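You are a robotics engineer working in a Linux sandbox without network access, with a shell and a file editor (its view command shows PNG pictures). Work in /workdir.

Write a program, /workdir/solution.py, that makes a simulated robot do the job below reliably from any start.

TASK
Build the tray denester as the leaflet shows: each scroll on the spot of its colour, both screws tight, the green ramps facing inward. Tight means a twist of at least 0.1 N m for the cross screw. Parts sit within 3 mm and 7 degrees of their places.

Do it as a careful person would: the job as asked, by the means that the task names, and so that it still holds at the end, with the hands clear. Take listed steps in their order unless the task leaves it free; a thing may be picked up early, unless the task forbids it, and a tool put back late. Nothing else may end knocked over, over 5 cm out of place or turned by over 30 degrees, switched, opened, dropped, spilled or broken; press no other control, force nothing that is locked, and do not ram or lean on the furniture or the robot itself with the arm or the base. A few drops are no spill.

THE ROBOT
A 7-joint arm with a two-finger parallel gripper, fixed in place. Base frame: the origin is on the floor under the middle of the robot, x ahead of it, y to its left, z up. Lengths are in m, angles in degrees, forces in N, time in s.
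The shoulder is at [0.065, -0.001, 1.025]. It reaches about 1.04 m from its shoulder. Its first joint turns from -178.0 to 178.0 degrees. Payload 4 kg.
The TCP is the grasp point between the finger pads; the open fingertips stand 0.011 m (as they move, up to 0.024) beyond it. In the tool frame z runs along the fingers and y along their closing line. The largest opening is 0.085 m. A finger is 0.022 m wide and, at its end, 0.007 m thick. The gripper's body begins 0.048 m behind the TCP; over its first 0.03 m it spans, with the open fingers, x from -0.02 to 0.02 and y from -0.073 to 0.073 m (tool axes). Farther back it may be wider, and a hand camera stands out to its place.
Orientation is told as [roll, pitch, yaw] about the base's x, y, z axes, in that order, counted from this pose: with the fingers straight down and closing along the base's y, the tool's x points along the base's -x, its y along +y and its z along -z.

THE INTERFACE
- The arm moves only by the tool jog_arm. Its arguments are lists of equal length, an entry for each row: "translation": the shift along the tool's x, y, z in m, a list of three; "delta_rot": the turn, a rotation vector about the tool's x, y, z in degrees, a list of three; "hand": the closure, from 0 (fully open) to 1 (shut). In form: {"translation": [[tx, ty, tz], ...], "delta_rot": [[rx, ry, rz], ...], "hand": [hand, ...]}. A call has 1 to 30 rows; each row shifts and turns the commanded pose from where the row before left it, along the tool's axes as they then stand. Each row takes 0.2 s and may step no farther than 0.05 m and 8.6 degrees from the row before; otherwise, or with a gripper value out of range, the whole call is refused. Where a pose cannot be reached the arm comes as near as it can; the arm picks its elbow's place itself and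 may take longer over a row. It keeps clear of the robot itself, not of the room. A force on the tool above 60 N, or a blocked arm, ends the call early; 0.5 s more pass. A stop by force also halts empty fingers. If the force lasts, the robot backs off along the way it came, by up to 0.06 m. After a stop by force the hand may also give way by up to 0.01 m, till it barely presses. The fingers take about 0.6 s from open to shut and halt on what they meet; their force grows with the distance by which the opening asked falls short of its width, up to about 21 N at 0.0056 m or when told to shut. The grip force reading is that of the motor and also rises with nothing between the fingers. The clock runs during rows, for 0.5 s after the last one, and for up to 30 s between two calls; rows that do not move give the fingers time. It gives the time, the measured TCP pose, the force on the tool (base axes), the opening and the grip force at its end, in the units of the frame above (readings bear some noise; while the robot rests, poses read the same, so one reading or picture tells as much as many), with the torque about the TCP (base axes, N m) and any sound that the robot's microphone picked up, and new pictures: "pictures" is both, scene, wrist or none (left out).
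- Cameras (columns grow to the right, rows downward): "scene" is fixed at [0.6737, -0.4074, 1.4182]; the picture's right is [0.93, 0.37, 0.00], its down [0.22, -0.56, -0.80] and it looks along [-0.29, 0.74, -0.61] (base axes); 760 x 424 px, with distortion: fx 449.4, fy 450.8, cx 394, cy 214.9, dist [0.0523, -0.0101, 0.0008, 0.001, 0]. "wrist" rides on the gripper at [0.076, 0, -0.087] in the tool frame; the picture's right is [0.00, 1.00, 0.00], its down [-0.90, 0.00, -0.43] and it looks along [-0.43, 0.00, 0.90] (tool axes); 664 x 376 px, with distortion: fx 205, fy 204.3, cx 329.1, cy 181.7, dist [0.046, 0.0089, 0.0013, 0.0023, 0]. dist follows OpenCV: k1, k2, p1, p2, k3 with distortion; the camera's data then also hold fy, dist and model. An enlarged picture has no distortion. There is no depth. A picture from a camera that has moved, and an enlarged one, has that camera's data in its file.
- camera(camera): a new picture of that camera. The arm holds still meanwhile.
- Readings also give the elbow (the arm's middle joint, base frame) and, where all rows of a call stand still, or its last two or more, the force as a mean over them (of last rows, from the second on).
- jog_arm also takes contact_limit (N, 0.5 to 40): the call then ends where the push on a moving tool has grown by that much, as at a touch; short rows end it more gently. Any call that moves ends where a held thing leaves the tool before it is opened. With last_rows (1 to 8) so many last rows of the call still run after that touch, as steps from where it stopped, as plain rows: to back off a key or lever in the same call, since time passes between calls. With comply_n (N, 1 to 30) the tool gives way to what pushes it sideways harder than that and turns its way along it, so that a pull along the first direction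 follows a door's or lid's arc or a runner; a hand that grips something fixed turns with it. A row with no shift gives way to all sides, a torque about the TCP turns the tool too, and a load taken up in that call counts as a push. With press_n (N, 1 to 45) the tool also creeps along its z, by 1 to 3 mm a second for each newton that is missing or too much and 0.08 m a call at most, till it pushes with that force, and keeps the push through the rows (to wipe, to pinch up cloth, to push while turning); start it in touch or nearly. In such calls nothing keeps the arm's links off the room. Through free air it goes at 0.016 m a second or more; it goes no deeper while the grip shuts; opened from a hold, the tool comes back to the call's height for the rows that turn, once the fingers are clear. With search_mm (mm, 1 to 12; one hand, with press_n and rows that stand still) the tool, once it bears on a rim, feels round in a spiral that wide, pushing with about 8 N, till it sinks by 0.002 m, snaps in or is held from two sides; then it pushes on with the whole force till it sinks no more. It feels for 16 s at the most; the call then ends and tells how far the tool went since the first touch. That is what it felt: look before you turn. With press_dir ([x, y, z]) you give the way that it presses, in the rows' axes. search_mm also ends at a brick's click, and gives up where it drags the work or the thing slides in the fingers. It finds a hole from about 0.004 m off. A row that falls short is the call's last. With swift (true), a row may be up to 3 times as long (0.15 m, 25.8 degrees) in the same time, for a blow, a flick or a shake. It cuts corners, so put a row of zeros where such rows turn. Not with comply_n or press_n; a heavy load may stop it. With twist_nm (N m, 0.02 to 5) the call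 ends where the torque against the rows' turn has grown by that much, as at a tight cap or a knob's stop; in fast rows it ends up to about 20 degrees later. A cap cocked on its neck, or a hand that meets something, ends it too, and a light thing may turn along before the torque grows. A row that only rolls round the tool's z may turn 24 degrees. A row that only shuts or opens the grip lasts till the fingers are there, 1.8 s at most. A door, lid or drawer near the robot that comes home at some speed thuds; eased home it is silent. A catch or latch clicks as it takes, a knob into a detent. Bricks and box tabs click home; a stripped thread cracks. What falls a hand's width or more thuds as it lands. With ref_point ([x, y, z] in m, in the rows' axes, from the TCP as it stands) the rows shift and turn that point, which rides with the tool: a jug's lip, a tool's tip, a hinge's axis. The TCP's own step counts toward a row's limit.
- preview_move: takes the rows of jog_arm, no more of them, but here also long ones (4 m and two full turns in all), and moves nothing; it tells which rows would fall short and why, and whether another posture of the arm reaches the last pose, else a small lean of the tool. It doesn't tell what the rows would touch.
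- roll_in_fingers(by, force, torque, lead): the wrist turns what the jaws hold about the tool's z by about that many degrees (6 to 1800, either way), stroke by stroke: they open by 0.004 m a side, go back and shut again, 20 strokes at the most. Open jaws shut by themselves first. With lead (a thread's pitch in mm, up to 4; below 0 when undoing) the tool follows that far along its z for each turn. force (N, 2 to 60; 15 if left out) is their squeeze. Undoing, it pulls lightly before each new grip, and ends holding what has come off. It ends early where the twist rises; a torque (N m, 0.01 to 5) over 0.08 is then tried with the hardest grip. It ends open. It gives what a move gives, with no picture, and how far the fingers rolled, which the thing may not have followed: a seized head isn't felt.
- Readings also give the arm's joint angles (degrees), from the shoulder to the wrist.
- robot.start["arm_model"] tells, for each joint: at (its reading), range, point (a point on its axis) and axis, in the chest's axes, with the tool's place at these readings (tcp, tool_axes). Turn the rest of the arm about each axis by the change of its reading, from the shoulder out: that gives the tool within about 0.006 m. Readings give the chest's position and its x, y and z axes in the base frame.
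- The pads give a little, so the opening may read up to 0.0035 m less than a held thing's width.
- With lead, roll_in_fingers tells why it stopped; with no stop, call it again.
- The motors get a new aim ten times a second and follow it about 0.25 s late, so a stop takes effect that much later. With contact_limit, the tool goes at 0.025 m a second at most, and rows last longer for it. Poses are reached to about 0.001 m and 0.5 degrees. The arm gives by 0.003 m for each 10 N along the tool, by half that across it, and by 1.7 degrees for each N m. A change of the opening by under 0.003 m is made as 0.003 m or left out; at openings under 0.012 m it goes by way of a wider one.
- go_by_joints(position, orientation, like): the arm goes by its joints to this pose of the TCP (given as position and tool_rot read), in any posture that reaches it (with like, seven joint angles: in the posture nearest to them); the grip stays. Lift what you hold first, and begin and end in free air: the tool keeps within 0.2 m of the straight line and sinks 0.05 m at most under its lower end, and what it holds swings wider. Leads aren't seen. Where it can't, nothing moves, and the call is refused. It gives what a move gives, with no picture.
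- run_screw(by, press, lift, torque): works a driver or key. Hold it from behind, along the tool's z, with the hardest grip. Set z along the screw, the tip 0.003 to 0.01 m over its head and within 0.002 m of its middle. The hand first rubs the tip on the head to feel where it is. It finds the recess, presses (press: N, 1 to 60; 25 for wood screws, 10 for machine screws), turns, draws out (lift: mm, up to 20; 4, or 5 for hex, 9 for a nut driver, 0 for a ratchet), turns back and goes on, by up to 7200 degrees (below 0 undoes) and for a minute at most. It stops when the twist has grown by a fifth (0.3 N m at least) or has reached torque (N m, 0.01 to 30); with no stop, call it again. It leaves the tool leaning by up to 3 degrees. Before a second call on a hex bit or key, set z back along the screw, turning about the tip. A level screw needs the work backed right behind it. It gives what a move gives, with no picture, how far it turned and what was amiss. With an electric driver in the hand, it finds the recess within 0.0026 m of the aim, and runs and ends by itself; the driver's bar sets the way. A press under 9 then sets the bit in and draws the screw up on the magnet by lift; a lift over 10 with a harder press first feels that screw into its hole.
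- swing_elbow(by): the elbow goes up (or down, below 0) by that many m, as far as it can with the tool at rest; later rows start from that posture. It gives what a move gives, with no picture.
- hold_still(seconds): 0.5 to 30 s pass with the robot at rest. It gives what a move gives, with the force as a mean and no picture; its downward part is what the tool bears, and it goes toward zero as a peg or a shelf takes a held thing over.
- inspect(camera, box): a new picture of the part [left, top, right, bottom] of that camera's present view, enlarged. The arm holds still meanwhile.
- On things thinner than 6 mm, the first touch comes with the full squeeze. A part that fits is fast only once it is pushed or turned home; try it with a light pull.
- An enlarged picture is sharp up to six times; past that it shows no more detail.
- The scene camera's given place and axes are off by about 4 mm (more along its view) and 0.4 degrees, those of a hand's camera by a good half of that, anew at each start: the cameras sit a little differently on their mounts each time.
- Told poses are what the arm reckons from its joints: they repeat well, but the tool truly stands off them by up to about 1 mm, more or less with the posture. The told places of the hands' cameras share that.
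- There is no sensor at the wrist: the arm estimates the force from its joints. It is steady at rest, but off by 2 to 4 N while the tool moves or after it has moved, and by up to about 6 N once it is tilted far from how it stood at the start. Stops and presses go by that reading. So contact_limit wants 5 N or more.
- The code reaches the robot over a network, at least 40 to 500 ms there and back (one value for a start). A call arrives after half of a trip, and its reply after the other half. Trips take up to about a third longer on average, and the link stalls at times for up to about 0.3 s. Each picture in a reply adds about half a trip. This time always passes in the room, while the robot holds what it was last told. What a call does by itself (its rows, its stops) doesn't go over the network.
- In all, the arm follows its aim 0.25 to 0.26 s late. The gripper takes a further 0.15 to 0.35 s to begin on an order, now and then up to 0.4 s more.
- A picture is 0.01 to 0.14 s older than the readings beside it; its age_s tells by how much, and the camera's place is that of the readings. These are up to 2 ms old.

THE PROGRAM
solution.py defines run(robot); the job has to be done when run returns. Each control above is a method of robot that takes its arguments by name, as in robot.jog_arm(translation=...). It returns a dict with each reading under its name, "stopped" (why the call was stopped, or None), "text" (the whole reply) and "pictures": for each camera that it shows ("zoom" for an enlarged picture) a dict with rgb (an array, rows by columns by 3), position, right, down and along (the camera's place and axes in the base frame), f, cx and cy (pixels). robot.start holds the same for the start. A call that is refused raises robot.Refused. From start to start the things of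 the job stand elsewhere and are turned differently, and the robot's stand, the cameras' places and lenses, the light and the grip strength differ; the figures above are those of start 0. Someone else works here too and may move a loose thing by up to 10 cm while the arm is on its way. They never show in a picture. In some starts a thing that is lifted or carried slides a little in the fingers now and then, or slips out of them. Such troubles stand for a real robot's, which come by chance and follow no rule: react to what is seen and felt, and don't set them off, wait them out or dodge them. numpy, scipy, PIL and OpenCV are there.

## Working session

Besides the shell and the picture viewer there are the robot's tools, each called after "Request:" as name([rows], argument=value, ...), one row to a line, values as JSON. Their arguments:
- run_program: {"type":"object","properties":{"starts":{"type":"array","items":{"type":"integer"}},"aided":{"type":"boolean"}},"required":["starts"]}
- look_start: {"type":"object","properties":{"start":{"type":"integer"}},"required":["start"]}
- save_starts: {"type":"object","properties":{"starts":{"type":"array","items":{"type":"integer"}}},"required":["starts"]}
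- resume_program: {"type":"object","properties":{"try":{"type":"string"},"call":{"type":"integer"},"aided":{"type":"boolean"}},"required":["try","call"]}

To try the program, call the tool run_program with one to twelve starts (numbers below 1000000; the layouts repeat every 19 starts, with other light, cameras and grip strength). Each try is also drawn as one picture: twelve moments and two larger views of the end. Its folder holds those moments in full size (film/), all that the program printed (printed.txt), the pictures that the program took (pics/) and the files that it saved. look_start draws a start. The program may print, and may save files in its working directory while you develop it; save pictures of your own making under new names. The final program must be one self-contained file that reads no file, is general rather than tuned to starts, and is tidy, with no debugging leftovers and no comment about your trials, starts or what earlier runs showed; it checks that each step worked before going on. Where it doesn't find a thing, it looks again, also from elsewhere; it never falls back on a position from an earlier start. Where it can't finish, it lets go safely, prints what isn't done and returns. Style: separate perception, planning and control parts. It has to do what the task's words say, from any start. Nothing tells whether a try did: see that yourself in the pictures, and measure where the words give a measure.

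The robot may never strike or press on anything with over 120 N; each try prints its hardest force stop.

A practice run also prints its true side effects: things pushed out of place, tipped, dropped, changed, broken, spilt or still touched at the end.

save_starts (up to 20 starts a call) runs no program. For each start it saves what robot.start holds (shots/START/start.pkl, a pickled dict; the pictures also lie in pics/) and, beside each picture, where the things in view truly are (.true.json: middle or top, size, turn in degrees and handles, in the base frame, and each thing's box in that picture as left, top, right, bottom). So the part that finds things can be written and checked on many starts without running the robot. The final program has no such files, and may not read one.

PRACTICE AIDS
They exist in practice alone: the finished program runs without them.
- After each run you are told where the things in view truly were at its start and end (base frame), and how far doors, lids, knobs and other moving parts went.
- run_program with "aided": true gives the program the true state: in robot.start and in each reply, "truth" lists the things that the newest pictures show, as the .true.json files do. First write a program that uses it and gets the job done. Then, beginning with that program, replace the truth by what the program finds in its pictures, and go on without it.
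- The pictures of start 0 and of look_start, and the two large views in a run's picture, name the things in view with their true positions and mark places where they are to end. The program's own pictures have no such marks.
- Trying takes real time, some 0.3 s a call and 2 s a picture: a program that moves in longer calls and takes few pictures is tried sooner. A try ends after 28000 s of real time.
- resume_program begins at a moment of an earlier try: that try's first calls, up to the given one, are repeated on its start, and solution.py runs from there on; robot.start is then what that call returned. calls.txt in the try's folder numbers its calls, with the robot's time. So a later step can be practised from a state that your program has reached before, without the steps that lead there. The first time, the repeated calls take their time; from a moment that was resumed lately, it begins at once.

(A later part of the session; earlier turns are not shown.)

Request:
run_program(starts=[5,3,4,8,11,2], aided=true)

```text
start 5: the program ran to its end; ended at 1134 s after 543 calls; force stops 0; side effects: none; picture: runs/029_start5/film.png
truly, at the start (base frame, m): blue scroll middle [0.071, 0.495, 0.784], turned -47.0 degrees; blue scroll middle [0.207, 0.35, 0.784], turned -47.0 degrees; yellow scroll middle [0.116, 0.446, 0.784], turned -47.0 degrees; yellow scroll middle [0.161, 0.398, 0.784], turned -47.0 degrees; guide rod middle [0.122, 0.543, 0.813], turned -47.0 degrees; guide rod middle [0.167, 0.495, 0.813], turned -47.0 degrees; guide rod middle [0.212, 0.446, 0.813], turned -47.0 degrees; guide rod middle [0.257, 0.398, 0.813], turned -47.0 degrees; bearing bar middle [0.565, 0.024, 0.772], turned -52.0 degrees; end guide middle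 [0.678, -0.007, 0.795], turned -52.0 degrees; bearing bar middle [0.65, -0.084, 0.772], turned -52.0 degrees; end guide middle [0.721, -0.062, 0.795], turned -52.0 degrees; top frame middle [0.352, 0.501, 0.757], turned -41.0 degrees; cross screw middle [0.601, 0.092, 0.771], turned -52.0 degrees; cross screw middle [0.635, 0.049, 0.771], turned -52.0 degrees; parts board middle [0.164, 0.446, 0.75], turned -47.0 degrees
truly, at the end (base frame, m): blue scroll middle [0.418, 0.277, 0.794], turned -45.0 degrees; blue scroll middle [0.565, 0.31, 0.794], turned -45.0 degrees; yellow scroll middle [0.474, 0.22, 0.794], turned -45.0 degrees; yellow scroll middle [0.508, 0.367, 0.794], turned -45.0 degrees; guide rod middle [0.397, 0.312, 0.841], turned -45.0 degrees; guide rod middle [0.51, 0.199, 0.841], turned -45.0 degrees; guide rod middle [0.473, 0.388, 0.841], turned -45.0 degrees; guide rod middle [0.586, 0.275, 0.841], turned -45.0 degrees; bearing bar middle [0.537, 0.338, 0.81], turned -46.0 degrees; end guide middle [0.435, 0.35, 0.805], turned 135.0 degrees; bearing bar middle [0.446, 0.248, 0.81], turned -47.0 degrees; end guide middle [0.548, 0.237, 0.805], turned -45.0 degrees; top frame middle [0.491, 0.293, 0.899], turned 135.0 degrees; cross screw middle [0.537, 0.339, 0.809], turned 160.0 degrees; cross screw middle [0.446, 0.248, 0.809], turned 139.0 degrees; leaflet middle [0.704, 0.443, 0.873], turned -46.0 degrees
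real 1337 s, robot 1134 s, placed 15, pictures 90

start 3: the program ran to its end; ended at 1081 s after 481 calls; force stops 0; side effects: none; picture: runs/029_start3/film.png
truly, at the start (base frame, m): blue scroll middle [0.047, 0.47, 0.784], turned -53.0 degrees; blue scroll middle [0.166, 0.312, 0.784], turned -53.0 degrees; yellow scroll middle [0.086, 0.417, 0.784], turned -53.0 degrees; yellow scroll middle [0.126, 0.365, 0.784], turned -53.0 degrees; guide rod middle [0.102, 0.512, 0.813], turned -53.0 degrees; guide rod middle [0.142, 0.46, 0.813], turned -53.0 degrees; guide rod middle [0.182, 0.407, 0.813], turned -53.0 degrees; guide rod middle [0.222, 0.354, 0.813], turned -53.0 degrees; bearing bar middle [0.486, 0.045, 0.772], turned -56.0 degrees; end guide middle [0.596, 0.006, 0.795], turned -56.0 degrees; bearing bar middle [0.563, -0.07, 0.772], turned -56.0 degrees; end guide middle [0.635, -0.052, 0.795], turned -56.0 degrees; top frame middle [0.265, 0.581, 0.757], turned -17.0 degrees; cross screw middle [0.527, 0.11, 0.771], turned -56.0 degrees; cross screw middle [0.557, 0.064, 0.771], turned -56.0 degrees; leaflet middle [0.63, 0.367, 0.873], turned -44.0 degrees
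truly, at the end (base frame, m): blue scroll middle [0.347, 0.276, 0.794], turned -45.0 degrees; blue scroll middle [0.494, 0.311, 0.794], turned -45.0 degrees; yellow scroll middle [0.403, 0.22, 0.794], turned -45.0 degrees; yellow scroll middle [0.438, 0.367, 0.794], turned -45.0 degrees; guide rod middle [0.326, 0.312, 0.841], turned -45.0 degrees; guide rod middle [0.439, 0.199, 0.841], turned -45.0 degrees; guide rod middle [0.402, 0.388, 0.841], turned -45.0 degrees; guide rod middle [0.515, 0.275, 0.841], turned -45.0 degrees; bearing bar middle [0.466, 0.339, 0.81], turned -45.0 degrees; end guide middle [0.364, 0.35, 0.805], turned 135.0 degrees; bearing bar middle [0.375, 0.248, 0.81], turned -45.0 degrees; end guide middle [0.477, 0.237, 0.805], turned -45.0 degrees; top frame middle [0.421, 0.293, 0.899], turned -45.0 degrees; cross screw middle [0.466, 0.339, 0.809], turned 100.0 degrees; cross screw middle [0.375, 0.248, 0.809], turned 131.0 degrees; leaflet middle [0.63, 0.367, 0.873], turned -44.0 degrees
real 1227 s, robot 1081 s, placed 15, pictures 86

start 4: the program ran to its end; ended at 1155 s after 510 calls; force stops 0; side effects: none; picture: runs/029_start4/film.png
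truly, at the start (base frame, m): blue scroll middle [0.039, 0.559, 0.784], turned -45.0 degrees; blue scroll middle [0.178, 0.418, 0.784], turned -45.0 degrees; yellow scroll middle [0.086, 0.512, 0.784], turned -45.0 degrees; yellow scroll middle [0.132, 0.465, 0.784], turned -45.0 degrees; guide rod middle [0.089, 0.608, 0.813], turned -45.0 degrees; guide rod middle [0.135, 0.561, 0.813], turned -45.0 degrees; guide rod middle [0.182, 0.514, 0.813], turned -45.0 degrees; guide rod middle [0.228, 0.467, 0.813], turned -45.0 degrees; bearing bar middle [0.492, 0.113, 0.772], turned -57.0 degrees; end guide middle [0.602, 0.073, 0.795], turned -57.0 degrees; bearing bar middle [0.568, -0.003, 0.772], turned -57.0 degrees; end guide middle [0.641, 0.014, 0.795], turned -57.0 degrees; top frame middle [0.286, 0.59, 0.757], turned -44.0 degrees; cross screw middle [0.534, 0.177, 0.771], turned -57.0 degrees; cross screw middle [0.564, 0.131, 0.771], turned -57.0 degrees; parts board middle [0.134, 0.513, 0.75], turned -45.0 degrees
truly, at the end (base frame, m): blue scroll middle [0.347, 0.347, 0.794], turned -44.0 degrees; blue scroll middle [0.494, 0.381, 0.794], turned -45.0 degrees; yellow scroll middle [0.403, 0.291, 0.794], turned -45.0 degrees; yellow scroll middle [0.437, 0.438, 0.794], turned -45.0 degrees; guide rod middle [0.326, 0.383, 0.841], turned -45.0 degrees; guide rod middle [0.439, 0.269, 0.841], turned -45.0 degrees; guide rod middle [0.402, 0.459, 0.841], turned -45.0 degrees; guide rod middle [0.515, 0.346, 0.841], turned -39.0 degrees; bearing bar middle [0.466, 0.409, 0.81], turned 135.0 degrees; end guide middle [0.364, 0.42, 0.805], turned 135.0 degrees; bearing bar middle [0.375, 0.319, 0.81], turned 135.0 degrees; end guide middle [0.478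, 0.308, 0.805], turned -45.0 degrees; top frame middle [0.421, 0.364, 0.899], turned -45.0 degrees; cross screw middle [0.466, 0.409, 0.809], turned 109.0 degrees; cross screw middle [0.375, 0.319, 0.809], turned 110.0 degrees; hoop rest middle [0.286, 0.59, 0.746], turned -44.0 degrees
The end guide: it has slipped from the fingers.
real 1321 s, robot 1155 s, placed 15, pictures 103

start 8: the program ran to its end; ended at 1227 s after 534 calls; force stops 0; side effects: none; picture: runs/029_start8/film.png
truly, at the start (base frame, m): blue scroll middle [0.177, 0.508, 0.784], turned -40.0 degrees; blue scroll middle [0.329, 0.382, 0.784], turned -40.0 degrees; yellow scroll middle [0.228, 0.466, 0.784], turned -40.0 degrees; yellow scroll middle [0.279, 0.424, 0.784], turned -40.0 degrees; guide rod middle [0.221, 0.562, 0.813], turned -40.0 degrees; guide rod middle [0.272, 0.52, 0.813], turned -40.0 degrees; guide rod middle [0.323, 0.478, 0.813], turned -40.0 degrees; guide rod middle [0.374, 0.436, 0.813], turned -40.0 degrees; bearing bar middle [0.632, 0.069, 0.772], turned -39.0 degrees; end guide middle [0.749, 0.064, 0.795], turned -39.0 degrees; bearing bar middle [0.739, -0.018, 0.772], turned -39.0 degrees; end guide middle [0.804, 0.02, 0.795], turned -39.0 degrees; top frame middle [0.377, 0.627, 0.757], turned -35.0 degrees; cross screw middle [0.653, 0.143, 0.771], turned -39.0 degrees; cross screw middle [0.695, 0.108, 0.771], turned -39.0 degrees; parts board middle [0.708, 0.053, 0.758], turned -39.0 degrees
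truly, at the end (base frame, m): blue scroll middle [0.489, 0.348, 0.794], turned -45.0 degrees; blue scroll middle [0.636, 0.381, 0.794], turned -45.0 degrees; yellow scroll middle [0.544, 0.291, 0.794], turned -45.0 degrees; yellow scroll middle [0.58, 0.438, 0.794], turned -45.0 degrees; guide rod middle [0.467, 0.383, 0.841], turned -38.0 degrees; guide rod middle [0.58, 0.269, 0.841], turned -45.0 degrees; guide rod middle [0.544, 0.459, 0.841], turned -45.0 degrees; guide rod middle [0.657, 0.346, 0.841], turned -45.0 degrees; bearing bar middle [0.608, 0.409, 0.81], turned -46.0 degrees; end guide middle [0.506, 0.421, 0.805], turned 135.0 degrees; bearing bar middle [0.516, 0.32, 0.81], turned -46.0 degrees; end guide middle [0.619, 0.308, 0.805], turned -45.0 degrees; top frame middle [0.562, 0.364, 0.899], turned 135.0 degrees; cross screw middle [0.517, 0.319, 0.809], turned 134.0 degrees; leaflet middle [0.771, 0.56, 0.873], turned -53.0 degrees; parts board middle [0.275, 0.472, 0.75], turned -40.0 degrees
The cross screw: the fingers didn't close on it.
real 1377 s, robot 1227 s, placed 15, pictures 99

start 11: the program ran to its end; ended at 3497 s after 929 calls; force stops 0; side effects: none; picture: runs/029_start11/film.png
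truly, at the start (base frame, m): blue scroll middle [0.133, 0.593, 0.784], turned -52.0 degrees; blue scroll middle [0.255, 0.436, 0.784], turned -52.0 degrees; yellow scroll middle [0.174, 0.541, 0.784], turned -52.0 degrees; yellow scroll middle [0.214, 0.488, 0.784], turned -52.0 degrees; guide rod middle [0.188, 0.636, 0.813], turned -52.0 degrees; guide rod middle [0.229, 0.583, 0.813], turned -52.0 degrees; guide rod middle [0.269, 0.531, 0.813], turned -52.0 degrees; guide rod middle [0.31, 0.479, 0.813], turned -52.0 degrees; bearing bar middle [0.611, 0.135, 0.772], turned -49.0 degrees; end guide middle [0.726, 0.111, 0.795], turned -49.0 degrees; bearing bar middle [0.703, 0.031, 0.772], turned -49.0 degrees; end guide middle [0.772, 0.058, 0.795], turned -49.0 degrees; top frame middle [0.484, 0.714, 0.757], turned -14.0 degrees; cross screw middle [0.643, 0.204, 0.771], turned -49.0 degrees; cross screw middle [0.68, 0.163, 0.771], turned -49.0 degrees; parts board middle [0.222, 0.536, 0.75], turned -52.0 degrees
truly, at the end (base frame, m): blue scroll middle [0.453, 0.382, 0.794], turned -45.0 degrees; blue scroll middle [0.6, 0.416, 0.794], turned -45.0 degrees; yellow scroll middle [0.51, 0.325, 0.794], turned -45.0 degrees; yellow scroll middle [0.544, 0.473, 0.794], turned -45.0 degrees; guide rod middle [0.269, 0.531, 0.813], turned -52.0 degrees; guide rod middle [0.31, 0.479, 0.813], turned -52.0 degrees; bearing bar middle [0.573, 0.445, 0.81], turned -46.0 degrees; end guide middle [0.726, 0.111, 0.795], turned -49.0 degrees; bearing bar middle [0.482, 0.353, 0.81], turned -46.0 degrees; end guide middle [0.772, 0.058, 0.795], turned -49.0 degrees; top frame middle [0.484, 0.714, 0.757], turned -14.0 degrees; cross screwdriver middle [0.779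, 0.226, 0.748], turned 151.0 degrees; parts board middle [0.683, 0.106, 0.758], turned -49.0 degrees; leaflet middle [0.78, 0.481, 0.873], turned -66.0 degrees
The blue scroll: it isn't where it was.
The driver: it has slipped from the fingers.
The driver: the fingers can't get at it.
The driver: the fingers can't get at it.
The driver: the fingers can't get at it.
The driver: the fingers can't get at it.
The driver: the fingers can't get at it.
The driver: the fingers can't get at it.
The driver: the fingers can't get at it.
The driver: the fingers can't get at it.
The driver: the fingers can't get at it.
Not finished: the driver gave too much trouble. Not in place: end guide, end guide, guide rod, guide rod, guide rod, guide rod, top frame. Screws not tight: 0.
real 3798 s, robot 3497 s, placed 8, pictures 290

start 2: the program ran to its end; ended at 1302 s after 380 calls; force stops 0; side effects: none; picture: runs/029_start2/film.png
truly, at the start (base frame, m): blue scroll middle [0.027, 0.59, 0.784], turned -44.0 degrees; blue scroll middle [0.169, 0.452, 0.784], turned -44.0 degrees; yellow scroll middle [0.074, 0.544, 0.784], turned -44.0 degrees; yellow scroll middle [0.121, 0.498, 0.784], turned -44.0 degrees; guide rod middle [0.075, 0.64, 0.813], turned -44.0 degrees; guide rod middle [0.123, 0.594, 0.813], turned -44.0 degrees; guide rod middle [0.17, 0.548, 0.813], turned -44.0 degrees; guide rod middle [0.217, 0.502, 0.813], turned -44.0 degrees; bearing bar middle [0.496, 0.123, 0.772], turned -44.0 degrees; end guide middle [0.612, 0.108, 0.795], turned -44.0 degrees; bearing bar middle [0.594, 0.027, 0.772], turned -44.0 degrees; end guide middle [0.662, 0.059, 0.795], turned -44.0 degrees; top frame middle [0.317, 0.626, 0.757], turned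 -50.0 degrees; cross screw middle [0.523, 0.195, 0.771], turned -44.0 degrees; cross screw middle [0.562, 0.157, 0.771], turned -44.0 degrees; parts board middle [0.122, 0.546, 0.75], turned -44.0 degrees
truly, at the end (base frame, m): blue scroll middle [0.382, 0.383, 0.794], turned -45.0 degrees; blue scroll middle [0.53, 0.417, 0.794], turned -45.0 degrees; yellow scroll middle [0.473, 0.473, 0.794], turned -45.0 degrees; guide rod middle [0.075, 0.64, 0.813], turned -44.0 degrees; guide rod middle [0.123, 0.594, 0.813], turned -44.0 degrees; guide rod middle [0.17, 0.548, 0.813], turned -44.0 degrees; guide rod middle [0.217, 0.502, 0.813], turned -44.0 degrees; bearing bar middle [0.502, 0.445, 0.81], turned 135.0 degrees; end guide middle [0.612, 0.108, 0.795], turned -44.0 degrees; bearing bar middle [0.595, 0.028, 0.772], turned -44.0 degrees; end guide middle [0.662, 0.059, 0.795], turned -44.0 degrees; top frame middle [0.317, 0.626, 0.757], turned -50.0 degrees; cross screw middle [0.562, 0.157, 0.771], turned -44.0 degrees; parts board middle [0.57, 0.1, 0.758], turned -44.0 degrees; cross screwdriver middle [0.739, 0.255, 0.755], turned 107.0 degrees
The bearing bar: it can't go back to its holder as it is held.
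The bearing bar: it can't go back to its holder as it is held.
Not finished: the bearing bar gave too much trouble. Not in place: bearing bar, cross screw, cross screw, end guide, end guide, guide rod, guide rod, guide rod, guide rod, top frame. Screws not tight: 2.
real 1716 s, robot 1302 s, placed 5, pictures 102
```

```bash
cd /workdir; grep -n ">>" runs/029_start2/log.txt; awk 'NR>=150 && NR<=260' runs/029_start2/log.txt | cut -c1-230
```

```text
319:>> The bearing bar: it can't go back to its holder as it is held.
322:>> The bearing bar: it can't go back to its holder as it is held.
354:>> Not finished: the bearing bar gave too much trouble. Not in place: bearing bar, cross screw, cross screw, end guide, end guide, guide rod, guide rod, guide rod, guide rod, top frame. Screws not tight: 2.
   fit sight FRAME pic 37 sup 1.00 d [-0.1, -1.0, -0.0, -0.0, -0.0, 1.7] at [316.2, 627.8, 751.9]
   fit sight FRAME pic 37 sup 0.20 d [-2.5, -8.7, -0.0, -0.0, 0.0, 1.4] at [211.0, 541.1, 751.9]
   fit sight FRAME pic 37 sup 0.30 d [-0.3, 13.5, 0.0, -0.0, 0.0, 1.8] at [402.4, 736.5, 751.9]
149 t276  go<travel [711.7, 195.2, 979.7] [-0.2, 4.9, -163.2] w85.3 F [-0.4, 0.2, 2.0] j [0, 33, 0, 87, 0]   
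   fit sight DRIVER pic 39 sup 0.74 d [1.1, 2.6, -0.0, -0.0, -0.0, -5.1] at [710.1, 354.6, 746.5]
   fit sight DRIVER pic 39 sup 0.22 d [0.1, -3.2, -0.0, -0.0, -0.0, -10.1] at [787.5, 51.4, 746.5]
151 t282  go<travel [572.7, -27.1, 954.2] [0.2, -0.1, 68.0] w85.3 F [0.5, 0.7, 1.5] j [30, 80, -17, 70, -94]   
153 t287  go<travel [655.0, 31.6, 954.1] [0.1, -0.2, -177.2] w85.3 F [0.4, 0.4, 0.9] j [1, 58, -1, 78, 0]   
155 t292  go<travel [566.4, 81.0, 953.8] [-0.1, -0.2, -62.1] w85.3 F [0.6, 0.9, 0.4] j [-26, 79, 16, 69, 96]   
157 t326  go<travel [569.9, 25.5, 953.8] [-0.1, 0.0, 179.3] w85.3 F [-0.3, 0.3, 0.5] j [2, 81, -1, 67, -2]   
158 t331  go<travel [572.5, -27.2, 953.8] [-0.1, 0.1, 68.0] w85.3 F [0.0, 0.4, 0.3] j [29, 81, -16, 69, -95]   
160 t336  go<travel [655.3, 31.3, 953.7] [0.2, -0.1, -177.1] w85.3 F [-0.8, 0.9, -1.1] j [1, 58, 0, 77, 0]   
162 t340  go<travel [567.2, 80.9, 953.9] [0.0, -0.2, -62.0] w85.3 F [0.0, 0.6, -0.1] j [-27, 79, 16, 69, 95]   
164 t369  open_to<retrieve [567.2, 81.0, 953.9] [0.0, -0.2, -62.0] w35.6 F [-0.1, 0.6, -0.2] j [-27, 79, 16, 69, 95]   
165 t375  go<travel [632.9, -8.5, 831.2] [-0.1, -27.0, 136.1] w35.6 F [-0.8, 0.6, 1.6] j [4, 42, -18, 95, -31]   
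166 t376  go<move [633.2, -8.4, 823.8] [-0.1, -27.0, 136.2] w35.6 F [-0.6, -0.1, 0.6] j [4, 42, -18, 94, -31]   
167 t379  feel<grasp [633.2, -8.5, 786.0] [-0.1, -27.0, 136.1] w35.6 F [-2.0, 0.0, 2.3] j [4, 43, -18, 91, -30]   
168 t380  open_to<close_on [633.4, -8.6, 786.5] [-0.1, -27.0, 136.1] w22.1 F [-1.8, -0.3, 2.3] j [4, 43, -18, 91, -30]   
169 t382  go<move [633.2, -8.7, 804.6] [-0.1, -26.9, 136.1] w22.1 F [-1.9, 0.4, -0.2] j [4, 43, -18, 92, -30]   
170 t384  go<travel [632.5, -9.7, 822.5] [-0.1, -26.9, 135.6] w22.1 F [-1.2, -0.1, 0.5] j [4, 43, -18, 94, -31]   
171 t387  feel<set_down [632.4, -9.5, 786.4] [-0.1, -27.0, 135.6] w22.1 F [-1.5, -0.1, 1.4] j [4, 44, -19, 90, -30] STOP stopped in row 14: the force on the tool changed by as much as was asked; the commanded pose now lies on the 
172 t389  open_to<release [632.3, -9.5, 786.4] [-0.1, -27.0, 135.6] w31.2 F [-1.5, -0.1, 0.8] j [4, 44, -19, 90, -30]   
173 t390  go<move [632.2, -9.7, 841.0] [-0.1, -26.9, 135.6] w31.2 F [-0.9, -0.1, 0.6] j [4, 42, -18, 96, -32]   
174 t392  open_to<search [632.2, -9.8, 840.9] [-0.1, -26.9, 135.6] w85.3 F [-1.0, -0.2, 0.7] j [4, 42, -18, 96, -32]   
175 t396  go<travel [374.7, 256.8, 965.1] [-11.7, -5.7, -159.9] w85.3 F [-0.8, 1.0, -0.3] j [-14, 98, -8, 64, -9]   
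176 t400  go<travel [117.6, 521.5, 982.1] [0.0, 0.0, -96.4] w85.3 F [-1.0, 0.0, 0.4] j [-29, 73, 16, 75, -12]   
   fit sight BOARD pic 46 sup 0.95 d [-0.0, 0.0, -0.0, -0.0, 0.0, -0.0] at [120.6, 546.5, 739.9]
   fit sight BOARD pic 46 sup 0.41 d [5.2, 8.7, -0.0, 0.0, -0.0, 8.0] at [199.7, 469.7, 739.9]
   fit sight BOARD pic 46 sup 0.11 d [-6.4, -12.0, 0.0, 0.0, 0.0, -0.0] at [21.6, 559.9, 739.9]
178 t406  go<travel [545.4, 98.1, 982.5] [-0.1, -0.2, -168.4] w85.3 F [-0.6, 0.9, 0.1] j [-3, 80, 1, 71, -1]   
   fit sight BOARD pic 47 sup 0.95 d [-2.0, -1.9, -0.0, 0.0, -0.0, 0.1] at [569.5, 101.9, 739.9]
180 t412  go<travel [572.2, -26.6, 953.8] [0.1, -0.1, 68.0] w85.3 F [0.8, 1.3, 1.1] j [26, 81, -15, 69, -96]   
182 t417  go<travel [654.5, 32.5, 954.0] [0.1, -0.1, -177.1] w85.3 F [-0.6, -0.2, 0.0] j [-1, 59, 1, 77, 0]   
184 t422  go<travel [566.1, 81.6, 953.8] [0.1, -0.2, -61.9] w85.3 F [0.5, 0.2, 0.2] j [-30, 79, 18, 69, 94]   
186 t456  go<travel [568.7, 25.5, 954.4] [0.1, -0.2, 179.4] w85.3 F [-0.6, 0.4, 0.2] j [0, 80, 0, 67, -3]   
187 t460  go<travel [571.4, -27.0, 954.0] [-0.1, -0.1, 68.2] w85.3 F [0.5, 1.7, 0.1] j [26, 81, -15, 69, -96]   
189 t465  go<travel [653.3, 32.4, 953.9] [0.3, 0.1, -176.9] w85.3 F [-0.4, 0.3, 0.3] j [-1, 59, 1, 77, 0]   
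191 t470  go<travel [565.1, 81.5, 954.2] [0.1, -0.2, -61.7] w85.3 F [0.3, 1.3, 0.3] j [-29, 80, 17, 69, 95]   
193 t498  open_to<retrieve [565.1, 81.5, 954.2] [0.0, -0.2, -61.7] w35.6 F [0.3, 1.6, 0.7] j [-29, 80, 17, 69, 95]   
194 t505  go<travel [632.4, -8.9, 832.0] [0.0, -27.2, 135.5] w35.6 F [-0.6, 0.1, 1.6] j [3, 42, -18, 95, -32]   
195 t506  go<move [632.7, -8.9, 823.3] [0.0, -27.2, 135.5] w35.6 F [-0.9, 0.5, 1.4] j [3, 42, -18, 94, -32]   
196 t509  feel<grasp [632.5, -10.1, 786.6] [0.1, -27.2, 135.4] w35.6 F [-1.0, 0.9, 1.3] j [3, 44, -18, 91, -31]   
197 t510  open_to<close_on [632.6, -9.0, 786.4] [0.1, -27.2, 135.4] w22.1 F [-1.2, 1.0, 1.2] j [3, 44, -18, 90, -31]   
198 t512  go<move [632.4, -9.3, 804.7] [0.1, -27.1, 135.4] w22.1 F [-1.3, -0.2, -0.5] j [3, 43, -17, 92, -31]   
199 t514  go<travel [633.0, -8.9, 822.2] [0.1, -26.4, 135.4] w22.1 F [-1.5, -0.6, 0.2] j [3, 43, -17, 93, -32]   
200 t517  feel<set_down [632.8, -8.7, 786.5] [0.2, -26.8, 135.4] w22.1 F [-1.6, -0.3, 1.0] j [3, 44, -17, 90, -31] STOP stopped in row 14: the force on the tool changed by as much as was asked; the commanded pose now lies on the r
201 t518  open_to<release [632.8, -8.8, 786.5] [0.2, -26.8, 135.4] w31.2 F [-1.4, -0.5, 0.3] j [3, 44, -17, 90, -31]   
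202 t520  go<move [633.0, -9.1, 841.8] [0.2, -26.8, 135.4] w31.2 F [-1.6, -0.4, 0.8] j [3, 42, -17, 96, -32]   
203 t522  open_to<search [633.0, -9.1, 841.5] [0.2, -26.8, 135.4] w85.3 F [-1.5, -0.5, 0.7] j [3, 42, -17, 96, -32]   
204 t526  go<travel [374.7, 256.1, 963.9] [-11.8, -5.9, -159.5] w85.3 F [-0.8, -0.6, -0.5] j [-16, 98, -7, 64, -9]   
205 t529  go<travel [117.5, 521.3, 981.0] [0.0, -0.2, -96.6] w85.3 F [1.0, 0.6, 0.8] j [-29, 73, 17, 75, -13]   
   fit sight BOARD pic 54 sup 0.95 d [0.1, 0.4, -0.0, 0.0, 0.0, -0.1] at [121.0, 546.8, 739.9]
   fit sight BOARD pic 54 sup 0.36 d [5.7, 9.1, -0.0, 0.0, -0.0, 7.9] at [200.2, 469.6, 739.9]
   fit sight BOARD pic 54 sup 0.08 d [-5.7, -13.3, 0.0, 0.0, 0.0, -0.3] at [22.8, 559.1, 739.9]
207 t536  go<travel [545.4, 97.7, 982.6] [0.2, 0.1, -168.5] w85.3 F [-0.9, 0.9, 0.8] j [-4, 81, 2, 70, -2]   
   fit sight BOARD pic 55 sup 0.95 d [-1.9, -2.2, -0.0, 0.0, -0.0, 0.1] at [569.4, 101.6, 739.9]
209 t541  go<travel [573.1, -26.1, 954.4] [0.1, -0.1, 68.5] w85.3 F [-0.3, 0.5, 0.7] j [25, 80, -14, 69, -96]   
211 t546  go<travel [654.5, 31.0, 953.7] [0.4, 0.2, -177.2] w85.3 F [1.0, 1.2, -0.4] j [-2, 59, 1, 77, -1]   
213 t551  go<travel [566.9, 80.3, 954.1] [0.1, -0.4, -62.0] w85.3 F [-0.3, 0.2, 0.8] j [-30, 79, 18, 69, 94]   
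215 t585  go<travel [568.9, 25.4, 953.7] [0.0, -0.1, 178.9] w85.3 F [0.6, 0.8, 0.5] j [-1, 81, 0, 67, -4]   
216 t590  go<travel [571.5, -27.0, 953.8] [-0.1, 0.1, 67.9] w85.3 F [-1.0, 0.7, 0.6] j [26, 81, -14, 69, -96]   
218 t594  go<travel [654.0, 31.1, 954.0] [0.2, 0.0, -177.2] w85.3 F [-0.4, 0.1, 0.8] j [-1, 59, 1, 77, 0]   
220 t599  go<travel [566.7, 81.0, 953.7] [-0.1, -0.4, -62.3] w85.3 F [0.7, -0.1, 0.2] j [-31, 79, 19, 70, 93]   
222 t628  open_to<retrieve [566.7, 81.0, 953.7] [-0.1, -0.4, -62.3] w35.6 F [0.9, -0.1, 0.4] j [-31, 79, 19, 70, 93]   
223 t634  go<travel [632.1, -8.5, 832.2] [-0.1, -27.0, 135.6] w35.6 F [-1.5, -0.2, 0.9] j [1, 42, -16, 94, -32]   
224 t635  go<move [632.3, -8.6, 823.4] [-0.1, -26.9, 135.6] w35.6 F [-1.6, -1.0, 1.1] j [1, 43, -16, 93, -32]   
225 t638  feel<grasp [632.3, -8.6, 786.6] [-0.1, -26.9, 135.6] w35.6 F [-1.6, -0.3, 1.3] j [1, 44, -16, 90, -31]   
226 t639  open_to<close_on [632.3, -8.5, 786.6] [-0.1, -26.9, 135.6] w22.1 F [-1.5, -0.2, 1.6] j [1, 44, -16, 90, -31]   
227 t640  go<move [633.2, -8.7, 804.5] [-0.1, -26.8, 135.6] w22.1 F [-2.1, -0.4, 0.2] j [1, 43, -16, 92, -32]   
228 t642  go<travel [633.1, -9.2, 821.1] [-0.1, -26.1, 135.6] w22.1 F [-2.1, 0.8, 0.4] j [1, 44, -16, 92, -32]   
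229 t646  feel<set_down [633.3, -9.3, 786.9] [-0.1, -26.4, 135.7] w22.1 F [-2.7, 0.2, 1.2] j [1, 44, -16, 89, -31] STOP stopped in row 14: the force on the tool changed by as much as was asked; the commanded pose now lies on the r
230 t647  open_to<release [633.3, -9.4, 786.8] [-0.1, -26.4, 135.7] w31.2 F [-2.7, 0.4, 0.9] j [1, 44, -16, 89, -31]   
231 t649  go<move [632.9, -9.2, 841.7] [-0.1, -26.3, 135.7] w31.2 F [-2.0, -1.2, 0.6] j [1, 42, -16, 95, -33]   
232 t650  open_to<search [633.0, -9.2, 841.9] [-0.1, -26.4, 135.7] w85.3 F [-1.7, -1.0, 0.6] j [1, 42, -16, 95, -33]   
233 t654  go<travel [375.4, 256.4, 964.9] [-11.9, -5.6, -159.9] w85.3 F [-1.2, -0.5, 0.2] j [-17, 98, -7, 63, -10]   
234 t658  go<travel [118.9, 522.3, 982.7] [-0.2, 0.1, -96.4] w85.3 F [-0.4, -0.2, 0.6] j [-31, 73, 18, 75, -13]   
   fit sight BOARD pic 62 sup 0.95 d [-0.6, 0.2, -0.0, 0.0, 0.0, 0.1] at [120.3, 547.1, 739.9]
   fit sight BOARD pic 62 sup 0.35 d [-3.0, 7.9, -0.0, 0.0, -0.0, 8.1] at [194.0, 475.7, 739.9]
   fit sight BOARD pic 62 sup 0.08 d [-8.8, -11.9, 0.0, 0.0, -0.0, -0.0] at [21.4, 568.1, 739.9]
236 t665  go<travel [545.2, 97.1, 982.6] [-0.1, -0.2, -168.5] w85.3 F [0.7, 0.5, 0.2] j [-6, 80, 2, 71, -2]   
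   fit sight BOARD pic 63 sup 0.90 d [-1.3, -1.9, -0.0, 0.0, -0.0, 0.1] at [570.0, 101.4, 739.9]
238 t670  go<travel [572.4, -28.1, 953.3] [0.2, -0.2, 67.9] w85.3 F [0.0, 0.7, 0.6] j [24, 81, -14, 69, -97]   
240 t675  go<travel [654.6, 31.0, 953.3] [0.1, 0.1, -177.0] w85.3 F [-0.2, 0.1, 0.9] j [-3, 59, 2, 77, -1]   
242 t680  go<travel [566.8, 80.4, 953.7] [-0.1, -0.2, -62.3] w85.3 F [0.8, 0.8, -0.5] j [-33, 79, 20, 70, 92]   
244 t714  go<travel [570.0, 24.8, 953.7] [-0.1, 0.0, 179.4] w85.3 F [-1.0, 2.0, 0.7] j [-3, 80, 1, 67, -4]   
245 t718  go<travel [572.7, -27.9, 953.3] [0.0, 0.1, 68.1] w85.3 F [-0.8, 0.5, -0.1] j [24, 81, -13, 69, -97]   
247 t723  go<travel [654.6, 31.0, 953.6] [0.1, -0.2, -177.3] w85.3 F [-1.0, 0.6, 0.7] j [-3, 58, 2, 77, -1]   
249 t728  go<travel [567.5, 80.6, 953.8] [-0.1, 0.1, -62.0] w85.3 F [-0.2, 0.0, 0.4] j [-33, 79, 20, 70, 93]   
251 t755  open_to<retrieve [567.5, 80.6, 953.8] [-0.1, 0.1, -62.0] w35.6 F [0.0, 0.0, 0.2] j [-33, 79, 20, 70, 93]   
252 t761  go<travel [632.7, -8.6, 831.4] [-0.1, -27.2, 135.9] w35.6 F [-1.8, -0.6, 0.7] j [0, 42, -15, 95, -33]   
253 t762  go<move [633.0, -8.5, 822.8] [-0.1, -27.2, 135.9] w35.6 F [-2.2, -0.4, 0.5] j [0, 42, -15, 94, -32]   
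254 t765  feel<grasp [633.1, -8.5, 788.4] [-0.1, -27.2, 135.9] w35.6 F [-1.4, 0.0, 1.1] j [0, 43, -15, 90, -31]   
255 t766  open_to<close_on [633.1, -8.5, 788.4] [-0.1, -27.2, 135.9] w22.1 F [-1.3, 0.0, 1.2] j [0, 43, -15, 90, -31]   
256 t768  go<move [632.8, -8.5, 806.2] [-0.1, -27.1, 135.9] w22.1 F [-1.0, -0.3, -0.7] j [0, 43, -15, 92, -32]   
257 t770  go<travel [632.4, -8.7, 824.0] [-0.1, -27.1, 135.4] w22.1 F [-0.6, 0.0, 0.3] j [0, 43, -15, 94, -33]   
258 t773  feel<set_down [632.1, -8.6, 788.5] [-0.1, -27.1, 135.5] w22.1 F [-2.0, 0.5, 1.0] j [0, 44, -15, 90, -32] STOP stopped in row 14: the force on the tool changed by as much as was asked; the commanded pose now lies on the r
259 t774  open_to<release [632.1, -8.5, 788.4] [-0.1, -27.1, 135.5] w31.7 F [-1.7, 0.5, 0.8] j [0, 44, -15, 90, -32]   
260 t776  go<move [631.8, -8.8, 844.3] [-0.1, -27.0, 135.5] w31.7 F [-1.5, 1.5, 0.5] j [0, 42, -15, 96, -33]   
261 t778  open_to<search [631.8, -8.8, 843.9] [-0.1, -27.1, 135.5] w85.3 F [-1.8, 1.3, 0.4] j [0, 42, -15, 96, -33]   
262 t782  go<travel [374.4, 256.7, 963.6] [-11.7, -5.8, -160.0] w85.3 F [-1.0, 0.4, -0.9] j [-18, 98, -6, 63, -11]   
263 t785  go<travel [117.8, 522.4, 980.0] [0.1, -0.1, -96.3] w85.3 F [-0.1, -0.6, -0.5] j [-31, 73, 18, 75, -14]   
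   fit sight BOARD pic 70 sup 0.95 d [-0.3, 0.2, -0.0, 0.0, 0.0, 0.0] at [120.5, 546.9, 739.9]
   fit sight BOARD pic 70 sup 0.40 d [4.4, 8.8, -0.0, 0.0, -0.0, 8.0] at [199.3, 470.4, 739.9]
   fit sight BOARD pic 70 sup 0.09 d [-5.5, -11.7, -0.0, -0.0, -0.0, -0.6] at [22.3, 560.6, 739.9]
265 t792  go<travel [543.8, 96.8, 982.2] [0.0, 0.0, -168.9] w85.3 F [-0.3, 1.4, -0.2] j [-6, 81, 3, 70, -2]   
   fit sight BOARD pic 71 sup 0.96 d [-2.1, -2.1, -0.0, 0.0, -0.0, 0.1] at [569.2, 101.9, 739.9]
267 t797  go<travel [571.0, -27.6, 954.1] [-0.1, 0.1, 67.8] w85.3 F [-0.4, 0.2, 1.4] j [22, 81, -12, 68, -98]   
269 t802  go<travel [653.2, 31.3, 953.9] [0.4, 0.1, -177.2] w85.3 F [-0.5, 1.0, -0.3] j [-4, 59, 3, 77, -2]   
271 t807  go<travel [564.8, 80.9, 953.9] [-0.2, 0.0, -61.8] w85.3 F [-0.7, 1.3, 0.4] j [-33, 79, 20, 70, 93]   
273 t842  go<travel [568.0, 24.9, 954.4] [0.1, 0.0, 179.3] w85.3 F [-0.3, 1.1, 0.4] j [-3, 81, 2, 67, -5]   
274 t846  go<travel [570.9, -27.5, 953.3] [-0.2, 0.0, 68.2] w85.3 F [-0.2, 1.0, 0.0] j [22, 81, -12, 68, -98]   
```

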